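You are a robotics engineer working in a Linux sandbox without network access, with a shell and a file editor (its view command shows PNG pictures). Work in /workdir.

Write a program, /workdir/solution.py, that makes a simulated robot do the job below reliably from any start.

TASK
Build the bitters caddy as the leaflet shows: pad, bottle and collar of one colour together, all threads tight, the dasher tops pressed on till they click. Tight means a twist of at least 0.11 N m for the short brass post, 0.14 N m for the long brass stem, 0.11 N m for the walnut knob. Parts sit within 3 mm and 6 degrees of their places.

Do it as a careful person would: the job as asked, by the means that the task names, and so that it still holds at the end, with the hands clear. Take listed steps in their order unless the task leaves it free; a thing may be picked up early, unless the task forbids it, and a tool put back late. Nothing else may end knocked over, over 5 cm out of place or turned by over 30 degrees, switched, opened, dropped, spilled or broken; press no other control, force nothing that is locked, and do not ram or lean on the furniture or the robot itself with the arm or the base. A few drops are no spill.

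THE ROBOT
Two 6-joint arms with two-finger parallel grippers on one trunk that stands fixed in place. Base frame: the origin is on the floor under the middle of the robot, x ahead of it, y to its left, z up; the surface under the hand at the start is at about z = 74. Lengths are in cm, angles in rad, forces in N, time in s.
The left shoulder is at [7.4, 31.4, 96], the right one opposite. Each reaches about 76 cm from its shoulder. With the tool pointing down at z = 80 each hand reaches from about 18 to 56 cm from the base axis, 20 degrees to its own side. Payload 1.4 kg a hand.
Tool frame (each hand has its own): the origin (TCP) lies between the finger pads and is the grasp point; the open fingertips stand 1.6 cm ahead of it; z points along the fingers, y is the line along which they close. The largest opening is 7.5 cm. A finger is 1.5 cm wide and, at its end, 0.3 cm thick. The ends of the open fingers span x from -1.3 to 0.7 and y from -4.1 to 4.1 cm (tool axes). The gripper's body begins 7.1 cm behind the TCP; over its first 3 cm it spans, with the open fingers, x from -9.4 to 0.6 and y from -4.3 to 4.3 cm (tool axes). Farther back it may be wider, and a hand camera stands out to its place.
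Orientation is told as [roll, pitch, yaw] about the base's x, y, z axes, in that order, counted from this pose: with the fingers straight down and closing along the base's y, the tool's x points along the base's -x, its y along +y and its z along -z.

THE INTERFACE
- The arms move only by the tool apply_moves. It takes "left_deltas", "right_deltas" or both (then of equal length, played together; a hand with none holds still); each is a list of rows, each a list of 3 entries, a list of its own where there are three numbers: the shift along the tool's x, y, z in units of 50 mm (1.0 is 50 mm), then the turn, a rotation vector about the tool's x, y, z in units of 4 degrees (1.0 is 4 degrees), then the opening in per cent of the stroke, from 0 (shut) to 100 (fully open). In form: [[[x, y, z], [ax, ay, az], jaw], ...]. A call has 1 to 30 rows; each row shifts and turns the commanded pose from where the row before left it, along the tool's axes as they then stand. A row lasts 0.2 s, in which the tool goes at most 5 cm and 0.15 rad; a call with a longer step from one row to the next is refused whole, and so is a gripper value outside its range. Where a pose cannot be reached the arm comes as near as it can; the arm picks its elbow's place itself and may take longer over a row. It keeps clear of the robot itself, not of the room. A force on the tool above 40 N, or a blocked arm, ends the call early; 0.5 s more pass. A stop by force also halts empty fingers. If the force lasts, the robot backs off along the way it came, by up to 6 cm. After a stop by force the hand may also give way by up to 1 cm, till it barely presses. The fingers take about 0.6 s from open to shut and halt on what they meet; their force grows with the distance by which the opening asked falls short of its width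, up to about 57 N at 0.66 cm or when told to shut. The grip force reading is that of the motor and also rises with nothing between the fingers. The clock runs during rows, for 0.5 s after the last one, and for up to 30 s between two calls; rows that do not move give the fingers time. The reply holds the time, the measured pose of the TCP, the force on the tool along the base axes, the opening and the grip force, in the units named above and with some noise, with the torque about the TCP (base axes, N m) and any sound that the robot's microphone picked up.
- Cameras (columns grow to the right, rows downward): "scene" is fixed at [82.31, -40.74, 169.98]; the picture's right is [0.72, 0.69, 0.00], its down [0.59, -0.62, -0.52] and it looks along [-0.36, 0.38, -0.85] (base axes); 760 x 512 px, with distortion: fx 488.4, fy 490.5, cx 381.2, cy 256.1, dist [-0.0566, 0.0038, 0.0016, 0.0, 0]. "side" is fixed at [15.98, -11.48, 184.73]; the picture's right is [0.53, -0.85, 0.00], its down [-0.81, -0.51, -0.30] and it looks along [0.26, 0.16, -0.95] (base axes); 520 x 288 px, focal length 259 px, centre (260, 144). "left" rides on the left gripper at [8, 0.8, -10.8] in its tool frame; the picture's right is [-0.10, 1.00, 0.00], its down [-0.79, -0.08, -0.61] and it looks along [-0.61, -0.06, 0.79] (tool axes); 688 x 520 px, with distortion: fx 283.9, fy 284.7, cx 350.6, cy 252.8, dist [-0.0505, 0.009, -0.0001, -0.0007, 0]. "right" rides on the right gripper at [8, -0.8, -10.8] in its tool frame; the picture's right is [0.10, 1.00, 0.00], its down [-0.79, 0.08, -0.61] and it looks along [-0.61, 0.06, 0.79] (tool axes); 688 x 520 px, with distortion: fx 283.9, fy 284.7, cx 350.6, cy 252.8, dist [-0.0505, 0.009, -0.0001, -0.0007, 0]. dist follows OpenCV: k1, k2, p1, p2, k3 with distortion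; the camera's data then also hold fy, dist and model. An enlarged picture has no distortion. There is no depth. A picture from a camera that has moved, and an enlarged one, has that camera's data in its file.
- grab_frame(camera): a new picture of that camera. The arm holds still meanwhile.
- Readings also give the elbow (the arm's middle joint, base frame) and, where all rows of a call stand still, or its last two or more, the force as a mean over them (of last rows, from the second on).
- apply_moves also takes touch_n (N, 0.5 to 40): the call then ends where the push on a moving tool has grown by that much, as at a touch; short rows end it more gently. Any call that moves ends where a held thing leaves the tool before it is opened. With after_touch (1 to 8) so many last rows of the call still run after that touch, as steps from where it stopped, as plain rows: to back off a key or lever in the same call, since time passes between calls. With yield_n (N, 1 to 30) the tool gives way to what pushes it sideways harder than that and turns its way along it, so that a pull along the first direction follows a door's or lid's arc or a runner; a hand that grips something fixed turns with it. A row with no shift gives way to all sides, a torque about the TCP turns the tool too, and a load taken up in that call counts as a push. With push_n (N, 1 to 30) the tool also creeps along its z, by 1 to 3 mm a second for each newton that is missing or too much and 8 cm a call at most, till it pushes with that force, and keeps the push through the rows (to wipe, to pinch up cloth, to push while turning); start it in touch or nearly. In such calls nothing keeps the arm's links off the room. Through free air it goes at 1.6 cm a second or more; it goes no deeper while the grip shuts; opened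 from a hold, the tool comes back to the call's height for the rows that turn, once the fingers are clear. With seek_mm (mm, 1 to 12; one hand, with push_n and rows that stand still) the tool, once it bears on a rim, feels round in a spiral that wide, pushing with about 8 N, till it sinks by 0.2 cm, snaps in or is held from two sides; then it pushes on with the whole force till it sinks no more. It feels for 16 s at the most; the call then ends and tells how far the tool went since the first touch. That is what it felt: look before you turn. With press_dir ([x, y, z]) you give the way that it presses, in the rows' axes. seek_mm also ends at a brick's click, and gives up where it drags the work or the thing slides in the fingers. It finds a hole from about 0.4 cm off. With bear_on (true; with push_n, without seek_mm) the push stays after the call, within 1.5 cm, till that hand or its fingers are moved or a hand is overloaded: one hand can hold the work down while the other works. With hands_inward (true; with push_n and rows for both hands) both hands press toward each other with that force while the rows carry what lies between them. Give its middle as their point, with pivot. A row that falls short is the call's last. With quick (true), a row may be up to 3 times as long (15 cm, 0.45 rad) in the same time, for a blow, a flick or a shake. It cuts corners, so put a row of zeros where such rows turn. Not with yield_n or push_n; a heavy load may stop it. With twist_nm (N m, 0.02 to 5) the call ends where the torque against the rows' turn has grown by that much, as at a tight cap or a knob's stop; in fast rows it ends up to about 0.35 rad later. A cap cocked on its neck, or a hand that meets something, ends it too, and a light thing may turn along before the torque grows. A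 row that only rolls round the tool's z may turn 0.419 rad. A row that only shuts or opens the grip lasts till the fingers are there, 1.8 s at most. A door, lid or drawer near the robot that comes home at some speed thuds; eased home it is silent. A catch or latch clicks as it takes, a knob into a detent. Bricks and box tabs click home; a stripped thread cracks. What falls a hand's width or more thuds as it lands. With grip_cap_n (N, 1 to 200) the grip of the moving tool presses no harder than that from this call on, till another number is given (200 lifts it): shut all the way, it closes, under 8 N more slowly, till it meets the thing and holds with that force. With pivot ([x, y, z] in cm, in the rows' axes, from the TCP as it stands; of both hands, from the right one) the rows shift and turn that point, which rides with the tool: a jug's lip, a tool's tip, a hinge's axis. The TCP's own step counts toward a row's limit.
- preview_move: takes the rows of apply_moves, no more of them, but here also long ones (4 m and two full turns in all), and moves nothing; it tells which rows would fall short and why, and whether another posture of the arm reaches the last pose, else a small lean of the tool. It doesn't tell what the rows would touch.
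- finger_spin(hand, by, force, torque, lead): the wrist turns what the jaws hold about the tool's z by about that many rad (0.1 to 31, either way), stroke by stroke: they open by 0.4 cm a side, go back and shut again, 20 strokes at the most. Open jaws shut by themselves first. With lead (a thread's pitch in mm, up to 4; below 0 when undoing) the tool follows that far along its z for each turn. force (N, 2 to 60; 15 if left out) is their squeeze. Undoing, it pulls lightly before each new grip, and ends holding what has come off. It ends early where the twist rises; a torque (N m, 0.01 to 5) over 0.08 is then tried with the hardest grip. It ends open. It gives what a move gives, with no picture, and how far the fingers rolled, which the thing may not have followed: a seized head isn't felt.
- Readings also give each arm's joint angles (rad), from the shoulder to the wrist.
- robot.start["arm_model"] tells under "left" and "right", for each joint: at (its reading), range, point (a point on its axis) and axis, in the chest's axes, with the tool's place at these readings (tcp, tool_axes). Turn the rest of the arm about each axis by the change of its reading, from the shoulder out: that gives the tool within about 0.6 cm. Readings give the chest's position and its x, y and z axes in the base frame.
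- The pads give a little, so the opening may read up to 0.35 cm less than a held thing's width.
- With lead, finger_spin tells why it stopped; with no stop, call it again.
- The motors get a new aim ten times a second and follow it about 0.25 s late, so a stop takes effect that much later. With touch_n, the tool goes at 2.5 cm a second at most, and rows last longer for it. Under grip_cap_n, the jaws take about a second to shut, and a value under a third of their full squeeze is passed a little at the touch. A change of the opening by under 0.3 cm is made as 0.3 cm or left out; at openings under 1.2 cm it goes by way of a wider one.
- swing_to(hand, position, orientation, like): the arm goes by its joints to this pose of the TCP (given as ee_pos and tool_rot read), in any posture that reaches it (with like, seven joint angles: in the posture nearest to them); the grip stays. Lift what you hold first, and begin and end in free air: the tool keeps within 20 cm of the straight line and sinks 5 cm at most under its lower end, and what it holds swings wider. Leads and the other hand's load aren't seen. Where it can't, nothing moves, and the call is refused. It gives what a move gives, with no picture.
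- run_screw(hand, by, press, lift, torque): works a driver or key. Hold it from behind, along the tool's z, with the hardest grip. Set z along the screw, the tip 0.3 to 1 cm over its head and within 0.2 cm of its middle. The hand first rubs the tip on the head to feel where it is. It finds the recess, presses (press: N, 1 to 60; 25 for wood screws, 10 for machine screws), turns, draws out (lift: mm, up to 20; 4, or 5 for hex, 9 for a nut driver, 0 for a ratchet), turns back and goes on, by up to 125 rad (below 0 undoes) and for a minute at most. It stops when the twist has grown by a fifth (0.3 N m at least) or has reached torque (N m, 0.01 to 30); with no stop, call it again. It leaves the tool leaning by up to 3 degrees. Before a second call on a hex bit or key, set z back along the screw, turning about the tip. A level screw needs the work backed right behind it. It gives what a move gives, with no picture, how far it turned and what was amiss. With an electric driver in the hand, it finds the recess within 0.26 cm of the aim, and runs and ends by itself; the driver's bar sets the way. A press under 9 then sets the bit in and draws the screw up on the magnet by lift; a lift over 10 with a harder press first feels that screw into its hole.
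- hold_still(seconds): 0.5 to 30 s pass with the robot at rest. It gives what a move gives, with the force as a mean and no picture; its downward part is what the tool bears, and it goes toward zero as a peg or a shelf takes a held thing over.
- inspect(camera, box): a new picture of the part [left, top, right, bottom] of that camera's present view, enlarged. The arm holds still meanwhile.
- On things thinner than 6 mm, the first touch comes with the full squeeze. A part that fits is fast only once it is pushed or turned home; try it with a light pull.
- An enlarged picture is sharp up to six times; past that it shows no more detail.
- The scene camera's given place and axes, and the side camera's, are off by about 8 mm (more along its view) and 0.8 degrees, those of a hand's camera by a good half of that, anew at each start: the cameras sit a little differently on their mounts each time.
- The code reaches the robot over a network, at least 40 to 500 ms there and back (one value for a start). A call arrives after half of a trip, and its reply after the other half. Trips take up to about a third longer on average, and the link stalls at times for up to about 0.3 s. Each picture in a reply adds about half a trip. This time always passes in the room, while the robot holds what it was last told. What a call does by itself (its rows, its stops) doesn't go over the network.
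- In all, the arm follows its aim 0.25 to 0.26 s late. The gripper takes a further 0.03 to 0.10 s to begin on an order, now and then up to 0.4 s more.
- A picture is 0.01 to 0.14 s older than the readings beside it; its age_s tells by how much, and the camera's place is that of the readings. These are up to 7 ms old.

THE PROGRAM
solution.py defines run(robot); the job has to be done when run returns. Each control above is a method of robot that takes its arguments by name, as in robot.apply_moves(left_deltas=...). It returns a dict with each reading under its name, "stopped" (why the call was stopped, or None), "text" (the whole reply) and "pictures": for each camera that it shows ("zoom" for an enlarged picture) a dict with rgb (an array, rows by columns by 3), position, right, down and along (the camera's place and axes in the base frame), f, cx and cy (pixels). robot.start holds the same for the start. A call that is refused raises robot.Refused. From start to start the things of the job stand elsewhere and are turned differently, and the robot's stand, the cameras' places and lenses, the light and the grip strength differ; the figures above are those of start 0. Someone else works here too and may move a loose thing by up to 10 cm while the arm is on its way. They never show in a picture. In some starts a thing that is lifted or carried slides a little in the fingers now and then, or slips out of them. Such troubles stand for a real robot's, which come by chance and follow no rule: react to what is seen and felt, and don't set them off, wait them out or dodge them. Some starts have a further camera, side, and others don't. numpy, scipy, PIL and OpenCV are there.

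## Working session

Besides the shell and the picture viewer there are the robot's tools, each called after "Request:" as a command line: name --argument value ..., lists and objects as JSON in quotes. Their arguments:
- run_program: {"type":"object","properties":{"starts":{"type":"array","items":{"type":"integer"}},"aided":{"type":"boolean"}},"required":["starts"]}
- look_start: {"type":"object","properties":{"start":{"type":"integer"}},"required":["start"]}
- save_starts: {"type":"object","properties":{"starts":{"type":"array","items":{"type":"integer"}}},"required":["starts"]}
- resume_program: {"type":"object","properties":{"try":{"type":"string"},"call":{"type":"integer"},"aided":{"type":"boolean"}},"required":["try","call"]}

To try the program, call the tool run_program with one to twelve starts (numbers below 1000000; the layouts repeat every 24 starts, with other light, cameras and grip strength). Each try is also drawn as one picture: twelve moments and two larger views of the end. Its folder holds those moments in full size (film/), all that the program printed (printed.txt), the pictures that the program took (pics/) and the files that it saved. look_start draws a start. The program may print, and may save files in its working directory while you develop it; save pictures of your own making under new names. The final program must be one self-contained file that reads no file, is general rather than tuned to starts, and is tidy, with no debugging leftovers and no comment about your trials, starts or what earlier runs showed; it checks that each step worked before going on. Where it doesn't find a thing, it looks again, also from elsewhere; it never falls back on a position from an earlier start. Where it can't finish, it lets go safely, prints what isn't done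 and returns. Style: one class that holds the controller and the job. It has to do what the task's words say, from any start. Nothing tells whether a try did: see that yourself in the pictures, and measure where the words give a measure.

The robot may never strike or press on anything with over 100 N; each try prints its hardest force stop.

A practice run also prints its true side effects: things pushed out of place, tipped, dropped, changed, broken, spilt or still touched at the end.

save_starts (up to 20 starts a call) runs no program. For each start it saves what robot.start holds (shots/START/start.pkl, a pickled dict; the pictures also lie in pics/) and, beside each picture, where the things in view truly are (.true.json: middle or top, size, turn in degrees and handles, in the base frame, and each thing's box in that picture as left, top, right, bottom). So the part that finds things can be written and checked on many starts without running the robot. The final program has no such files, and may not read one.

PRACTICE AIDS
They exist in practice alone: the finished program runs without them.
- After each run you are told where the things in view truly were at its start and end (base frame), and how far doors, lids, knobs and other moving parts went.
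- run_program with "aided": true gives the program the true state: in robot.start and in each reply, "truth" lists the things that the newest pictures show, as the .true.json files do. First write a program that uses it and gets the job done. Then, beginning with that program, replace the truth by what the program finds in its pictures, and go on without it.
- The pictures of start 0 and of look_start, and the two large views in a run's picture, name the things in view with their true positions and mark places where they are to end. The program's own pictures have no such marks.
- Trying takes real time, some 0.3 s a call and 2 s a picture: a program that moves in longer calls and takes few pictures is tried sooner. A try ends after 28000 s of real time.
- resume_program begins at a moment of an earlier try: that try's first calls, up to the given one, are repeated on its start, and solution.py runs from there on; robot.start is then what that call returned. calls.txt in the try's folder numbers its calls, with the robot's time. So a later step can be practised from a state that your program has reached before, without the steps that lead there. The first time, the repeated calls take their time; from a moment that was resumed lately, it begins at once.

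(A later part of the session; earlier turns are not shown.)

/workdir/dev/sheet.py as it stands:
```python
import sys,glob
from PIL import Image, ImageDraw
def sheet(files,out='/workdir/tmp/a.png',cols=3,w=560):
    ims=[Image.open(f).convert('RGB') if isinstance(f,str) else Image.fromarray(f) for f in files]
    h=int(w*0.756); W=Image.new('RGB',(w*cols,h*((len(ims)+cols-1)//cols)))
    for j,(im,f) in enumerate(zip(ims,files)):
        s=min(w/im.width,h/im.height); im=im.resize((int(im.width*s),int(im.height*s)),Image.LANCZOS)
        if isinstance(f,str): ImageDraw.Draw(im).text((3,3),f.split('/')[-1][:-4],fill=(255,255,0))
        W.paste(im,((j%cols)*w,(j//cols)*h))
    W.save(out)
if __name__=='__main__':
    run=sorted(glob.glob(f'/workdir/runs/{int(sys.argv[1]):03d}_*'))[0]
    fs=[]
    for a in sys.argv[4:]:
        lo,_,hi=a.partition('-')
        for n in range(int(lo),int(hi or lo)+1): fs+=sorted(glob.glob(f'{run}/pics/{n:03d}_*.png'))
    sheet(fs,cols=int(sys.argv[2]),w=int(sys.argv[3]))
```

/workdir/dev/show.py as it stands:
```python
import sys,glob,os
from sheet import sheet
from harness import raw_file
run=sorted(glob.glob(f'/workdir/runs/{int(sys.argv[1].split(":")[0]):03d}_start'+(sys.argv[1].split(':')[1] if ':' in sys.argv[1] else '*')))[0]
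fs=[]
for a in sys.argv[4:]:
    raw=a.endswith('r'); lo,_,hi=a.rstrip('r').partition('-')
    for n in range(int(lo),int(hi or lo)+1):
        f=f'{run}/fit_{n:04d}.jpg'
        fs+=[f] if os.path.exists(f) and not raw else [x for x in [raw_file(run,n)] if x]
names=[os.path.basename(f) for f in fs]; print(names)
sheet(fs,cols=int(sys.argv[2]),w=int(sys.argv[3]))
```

View /workdir/tmp/a.png

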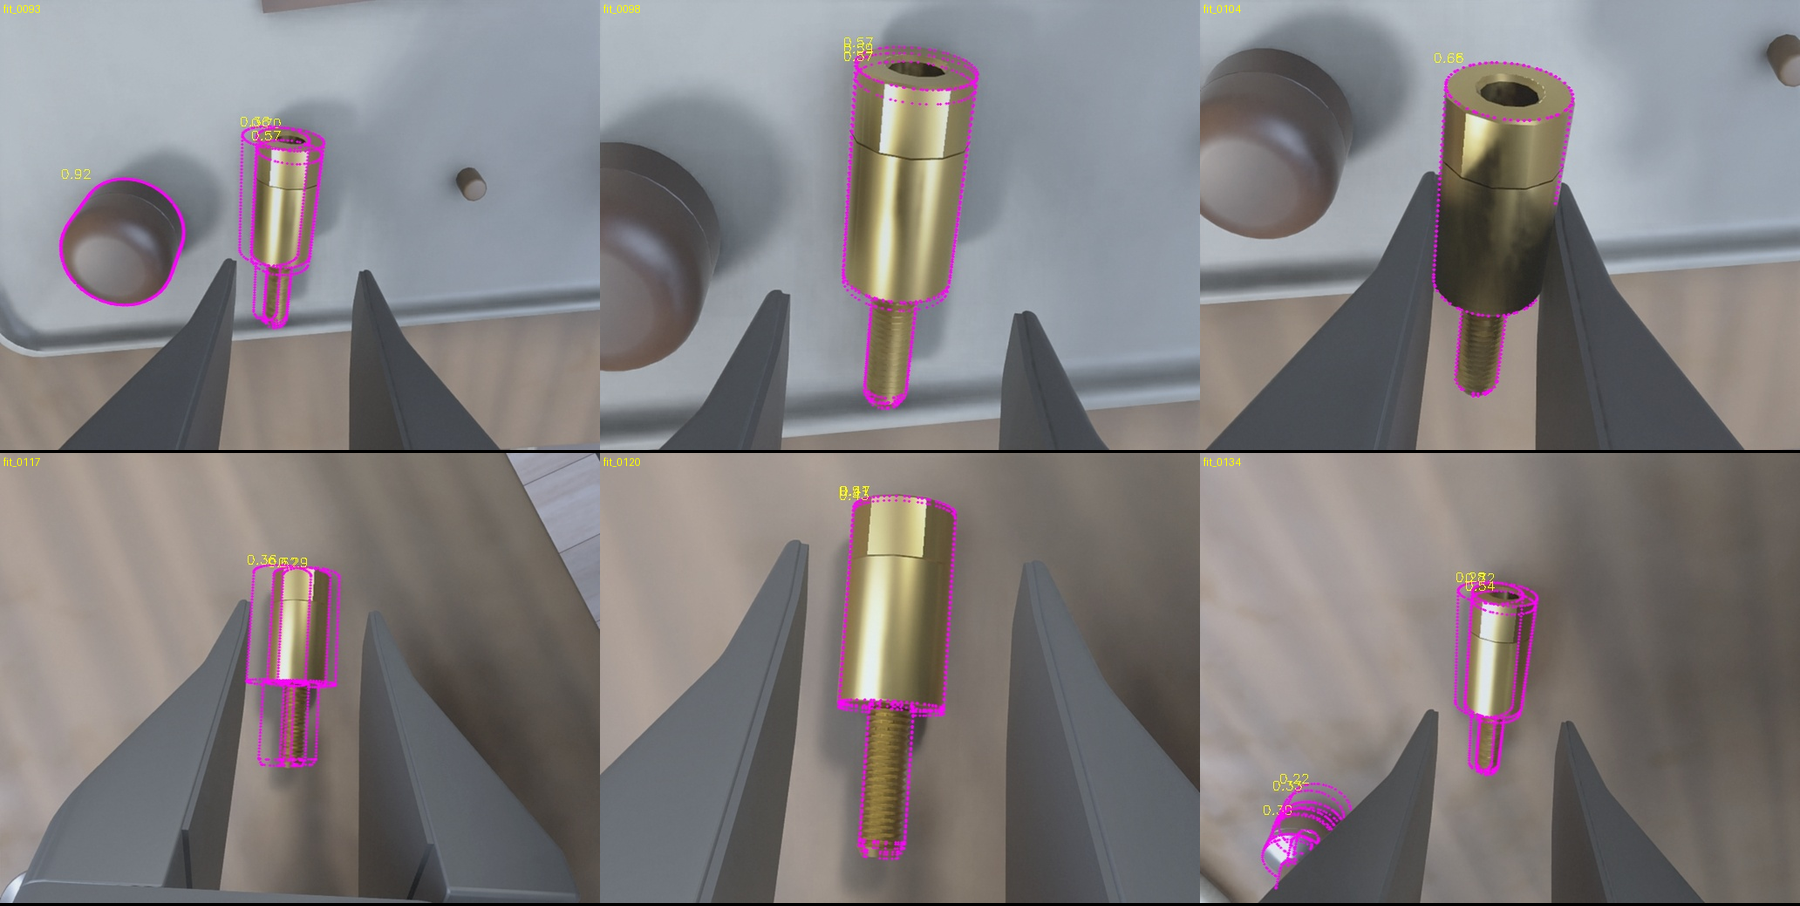

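```bash
cd /workdir; grep -v recognise runs/024_start58/log.txt | grep -E -v "saw|held|hold" | sed -n 4,200p | cut -c1-110 | awk '!/install/' | head -120
```

```text
[61] views [9, 6] rms [0.45 0.67 0.81 0.16 0.13 0.14] max [1.44 1.53 1.84 0.3  0.33 0.3 ] base [  31.95     0.
[86] ===== surveyed t=162 cpu=39
[112]   wiggle 0 [ 0.14 -0.01  0.35 -0.19 -0.4   0.26]
[114]   down [ 0.13 -0.04  0.32 -0.05 -0.31 -0.1 ]
[128]   stroke 0 [0.09 0.11] 3.01
[135]   stroke 1 [0.05 0.02] 1.79
[144]   stroke 2 [0.1  0.03] 1.79
[153]   stroke 3 [0.06 0.08] 1.79
[162]   stroke 4 [0.07 0.08] 1.79
[171]   stroke 5 [0.07 0.07] 1.79
[180]   stroke 6 [0.1  0.46] 1.79
[189]   stroke 7 [0.43 0.4 ] 1.79
[193]   confirm True [  0.02  -0.04   0.02  -0.31   0.54 143.33]
[193] ===== brass post done t=502 cpu=42
[220]   wiggle 0 [ 0.    0.07  0.23  0.08 -0.18 -0.45]
[222]   down [-0.01  0.01 -0.02 -0.05  0.19 -0.08]
[226]   confirm True [-0.06 -0.16 -0.11 -0.8   0.84 74.92]
[226] ===== blue bottle done t=587 cpu=44
[249]   wiggle 0 [-0.01  0.06  0.06  0.03 -0.15 -0.22]
[251]   down [ 0.    0.02  0.    0.03 -0.04  0.13]
[255]   confirm True [-0.07 -0.11 -0.09 -0.94  0.94 90.65]
[255] ===== green bottle done t=656 cpu=45
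[283]   wiggle 0 [-0.06 -0.06  0.13 -0.26 -0.2  -0.44]
[285]   down [-0.01  0.03  0.02 -0.2  -0.03  0.09]
[289]   confirm True [-0.09 -0.03  0.02  0.   -0.11 60.19]
[289] ===== red bottle done t=746 cpu=47
[314]   wiggle 0 [-0.09 -0.06  0.16 -0.27 -0.16 -0.19]
[316]   down [-0.04 -0.05  0.08 -0.17  0.01 -0.02]
[320]   confirm True [ 0.02 -0.03  0.05  0.09  0.03 89.86]
[320] ===== orange bottle done t=821 cpu=48
[351]   wiggle 0 [ 0.28 -0.05  2.19  0.09 -0.62  0.21]
[353]   down [ 0.29 -0.03  0.08  0.1  -0.67 -0.08]
[357]   confirm True [ -0.34  -0.04   0.12   0.39   0.25 179.89]
[357] ===== plate done t=918 cpu=49
[383]   wiggle 0 [ 0.32 -0.01  0.29  0.   -0.34  0.34]
[385]   down [ 0.33  0.01  0.27  0.06 -0.45  0.14]
[399]   stroke 0 [0.04 0.06] 3.01
[406]   stroke 1 [0.07 0.11] 1.79
[415]   stroke 2 [0.1  0.08] 1.79
[424]   stroke 3 [0.08 0.06] 1.79
[433]   stroke 4 [0.07 0.07] 1.79
[442]   stroke 5 [0.09 0.12] 1.79
[451]   stroke 6 [0.04 0.38] 1.79
[460]   stroke 7 [0.4  0.41] 1.79
[464]   confirm True [  0.09  -0.01  -0.17   0.52   0.64 -50.35]
[464] ===== brass stem done t=1229 cpu=51
[491]   wiggle 0 [-0.18 -0.04  1.67 -0.3   0.08 -0.14]
[493]   down [-0.02 -0.04 -0.06 -0.12 -0.04  0.17]
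[497]   confirm True [ -0.02   0.01  -0.1    0.49   0.4  -15.07]
[497] ===== blue collar done t=1312 cpu=53
[521]   wiggle 0 [-0.32 -0.11  1.42 -0.26  0.63 -0.16]
[523]   down [-0.02 -0.06 -0.1  -0.13  0.01 -0.17]
[527]   confirm True [ -0.02   0.01  -0.05   0.32   0.44 -30.36]
[527] ===== green collar done t=1387 cpu=54
[555]   wiggle 0 [-0.37 -0.08  1.76 -0.3   0.23 -0.16]
[557]   down [-0.11 -0.14 -0.07 -0.27  0.07  0.08]
[561]   confirm True [-0.04  0.01 -0.05 -0.09 -1.23 30.32]
[561] ===== red collar done t=1475 cpu=57
[591]   wiggle 0 [-0.    0.11  1.82  0.19  0.09 -0.06]
[593]   down [-0.06  0.01  0.01  0.03  0.06 -0.18]
[597]   confirm True [-0.02 -0.01 -0.04 -0.31 -1.43 59.61]
[597] ===== orange collar done t=1560 cpu=59
[635] SETBACK the dasher doesn't come to rest over its seat
[635] ===== before regain t=1663 cpu=63
[647]   wiggle 0 [ 0.1   0.1   0.08  0.44 -0.71  0.13]
[649]   down [ 0.09  0.06  0.02  0.23 -0.53 -0.15]
[651]   press 19  snap [-1.1, -2.1, 13.6]
[656]   confirm True [  -0.11    0.     -0.19    0.52    0.38 -165.12]
[656] ===== dasher done t=1718 cpu=64
[681]   wiggle 0 [-0.04 -0.01  0.35  0.22  0.15  0.1 ]
[683]   down [-0.01  0.03 -0.02 -0.04  0.26  0.1 ]
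[686]   press 27  snap [1.7, 2.6, 20.1]
[691]   confirm True [-0.03  0.14 -0.19 -0.39  0.22 59.98]
[691] ===== dasher done t=1801 cpu=66
[715]   wiggle 0 [-0.13 -0.12  0.3  -0.33 -0.25  0.01]
[717]   down [ 0.01 -0.08  0.07 -0.28  0.16  0.13]
[720]   press 27  snap [0.1, 0.2, 19.8]
[725]   confirm True [  0.1    0.01  -0.22  -0.11   0.28 -15.46]
[725] ===== dasher done t=1881 cpu=67
[750]   wiggle 0 [-0.07 -0.01  0.31 -0.11  0.18  0.09]
[752]   down [-0.05 -0.02  0.08 -0.    0.25  0.09]
[755]   press 27  snap [-1.0, -0.6, 20.5]
[760]   confirm True [ 0.11 -0.02 -0.2   0.02  0.53 30.12]
[760] ===== dasher done t=1965 cpu=69
[786]   wiggle 0 [-0.06 -0.09  0.97  0.18 -0.48  0.12]
[787]   wiggle 0.6 [-0.03 -0.1   0.96  0.33 -0.43  0.01]
[788]   wiggle 1.1 [-0.02 -0.12  0.97  0.18 -0.48 -0.11]
[789]   wiggle 1.6 [ 0.01 -0.13  0.97  0.08 -0.42 -0.11]
[790]   wiggle 2.2 [ 0.04 -0.13  0.98  0.1  -0.63 -0.11]
[790]   down [ 0.04 -0.13  0.98  0.1  -0.63 -0.11]
[790] SETBACK the knob doesn't go on
[790] ===== before regain t=2049 cpu=71
[796] SETBACK the brass stem isn't where it was
[796] ===== before regain t=2063 cpu=71
[808]   wiggle 0 [ 0.02 -0.08  0.83  0.22 -0.74  0.15]
[809]   wiggle 0.6 [ 0.04 -0.1   0.84  0.16 -0.38  0.04]
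[810]   wiggle 1.1 [ 0.05 -0.11  0.81  0.17 -0.25 -0.02]
[811]   wiggle 1.6 [ 0.04 -0.12  0.81  0.18 -0.58 -0.02]
[812]   wiggle 2.2 [ 0.08 -0.11  0.81  0.   -0.55  0.04]
[812]   down [ 0.08 -0.11  0.81  0.   -0.55  0.04]
[812] SETBACK the knob doesn't go on
[812] ===== before regain t=2111 cpu=72
[824]   wiggle 0 [-0.04 -0.    0.75  0.26 -0.3  -0.08]
[825]   wiggle 0.6 [ 0.01 -0.07  0.73  0.21 -0.28  0.09]
[826]   wiggle 1.1 [-0.   -0.06  0.75  0.3  -0.46  0.03]
[827]   wiggle 1.6 [ 0.02 -0.09  0.76  0.21 -0.4  -0.19]
[828]   wiggle 2.2 [ 0.05 -0.08  0.76  0.21 -0.4  -0.19]
[828]   down [ 0.05 -0.08  0.76  0.21 -0.4  -0.19]
[828] SETBACK the knob doesn't go on
[828] ===== before regain t=2157 cpu=72
[840]   wiggle 0 [ 0.03 -0.1   0.85 -0.02 -0.46 -0.17]
[841]   wiggle 0.6 [ 0.04 -0.13  0.84  0.09 -0.27 -0.05]
[842]   wiggle 1.1 [ 0.04 -0.13  0.85  0.05 -0.7  -0.18]
[843]   wiggle 1.6 [ 0.06 -0.12  0.83  0.2  -0.66 -0.23]
[844]   wiggle 2.2 [ 0.07 -0.2   0.8   0.11 -0.47 -0.23]
[844]   down [ 0.07 -0.2   0.8   0.11 -0.47 -0.23]
[844] SETBACK the knob doesn't go on
[844] ===== before regain t=2204 cpu=73
[854]   wiggle 0 [ 0.03 -0.1   0.84  0.12 -0.2   0.13]
[855]   wiggle 0.6 [ 0.05 -0.1   0.84  0.26 -0.54  0.12]
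```

```bash
cd /workdir; awk -F'[][]' '$2>=600 && $2<=650 || $2>=761 && $2<=826' runs/024_start58/log.txt | grep -E "saw|held|hold" | cut -c1-130;  cd dev; python3 show.py 24:58 3 600 320-357 780-805 | cut -c1-400
```

```text
[600]   hold [ 36.5 -32.2  75.8] tilt 0 q [-0.12  0.61  1.99  0.58  1.6   0.38]
[603]     saw dasher True 0.83 [-0.12  0.1  -0.13 -0.39  0.64 -0.06]
[603]   hold [ 36.4 -32.1  75.7] tilt 1 q [-0.11  0.62  1.98  0.59  1.6   0.39]
[607]     saw dasher True 0.94 [-0.1   0.16  0.2   0.17  0.12 -0.3 ]
[616]     held 1.08 [-0.09  0.03  0.05 -0.19 -0.13  0.01] grasp [ -0.    0.    2.1  46.5 173.5   0.1]
[616]     saw blue bottle True 1.17 [-0.   -0.04 -0.01 -0.29  0.04  0.11]
[620]     held 1.22 [-0.01  0.    0.01  0.04  0.12  0.  ] grasp [ -0.1   0.    2.1  46.5 173.6   0.1]
[620]     saw blue bottle True 1.12 [ 0.18 -0.06  0.04  0.11 -0.38 -0.07]
[627]     held 1.08 [ 0.    0.   -0.   -0.08 -0.04 -0.  ] grasp [ -0.1   0.    2.1  46.5 173.6  -0. ]
[627]     saw blue bottle True 1.1 [-0.21  0.08 -0.09 -0.19 -0.02  0.06]
[631]     held 1.2 [-0.   -0.    0.    0.08  0.03  0.  ] grasp [ -0.1   0.    2.1  46.5 173.6   0.1]
[631]     saw blue bottle True 1.2 [ 0.2  -0.15  0.06 -0.02 -0.13  0.21]
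[635]     held 1.05 [ 0.    0.   -0.01 -0.07 -0.04  0.01] grasp [ -0.1   0.    2.1  46.5 173.6  -0. ]
[635]     saw blue bottle True 1.1 [-0.1   0.12  0.01  0.02  0.07  0.11]
[640]     held 1.21 [-0.   -0.    0.01  0.07  0.04  0.01] grasp [ -0.1   0.    2.1  46.5 173.6   0.1]
[640]     saw blue bottle True 1.25 [ 0.16 -0.11  0.   -0.04 -0.16  0.14]
[763]   hold [ 47.2 -38.8  76.1] tilt 0 q [-0.23  0.97  1.29  0.92  1.6   0.24]
[766]     saw knob True 0.98 [-0.36  0.26  0.44 -0.03  0.4  -1.66]
[766]   hold [ 46.8 -38.5  76.5] tilt 1 q [-0.22  0.95  1.3   0.93  1.6   0.27]
[771]     saw knob True 0.92 [-0.03 -0.08  0.03  0.08 -0.1   0.35]
[780]     held 0.85 [ 0.07  0.02 -0.03  0.19 -0.55 -0.01] grasp [  0.1   0.    2.3  46.4 173.3   0.5]
[780]     saw brass stem True 0.64 [ 0.06 -0.02 -0.03 -0.46 -0.36  0.16]
[796]     held 0.89 [-0.02  0.    0.02  0.05 -0.22 -0.01] grasp [  0.1   0.    2.3  46.4 173.2   0.7]
[796]     saw brass stem False 0.48 [0. 0. 0. 0. 0. 0.]
[801]     held 0.85 [ 0.    0.    0.    0.06  0.13 -0.02] grasp [  0.1   0.    2.3  46.4 173.3   0.7]
[801]     saw brass stem True 0.55 [ 0.   -0.02  0.15 -0.01  0.11  0.17]
[817]     held 0.85 [ 0.01 -0.    0.03  0.   -0.39 -0.03] grasp [  0.1   0.    2.3  46.4 172.9   0.9]
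[817]     saw brass stem True 0.63 [ 0.01 -0.04  0.06 -0.12 -0.   -0.02]
['fit_0320.jpg', 'fit_0326.jpg', 'fit_0331.jpg', 'fit_0341.jpg', 'fit_0357.jpg', 'fit_0780.jpg', 'fit_0796.jpg', 'fit_0801.jpg']
```

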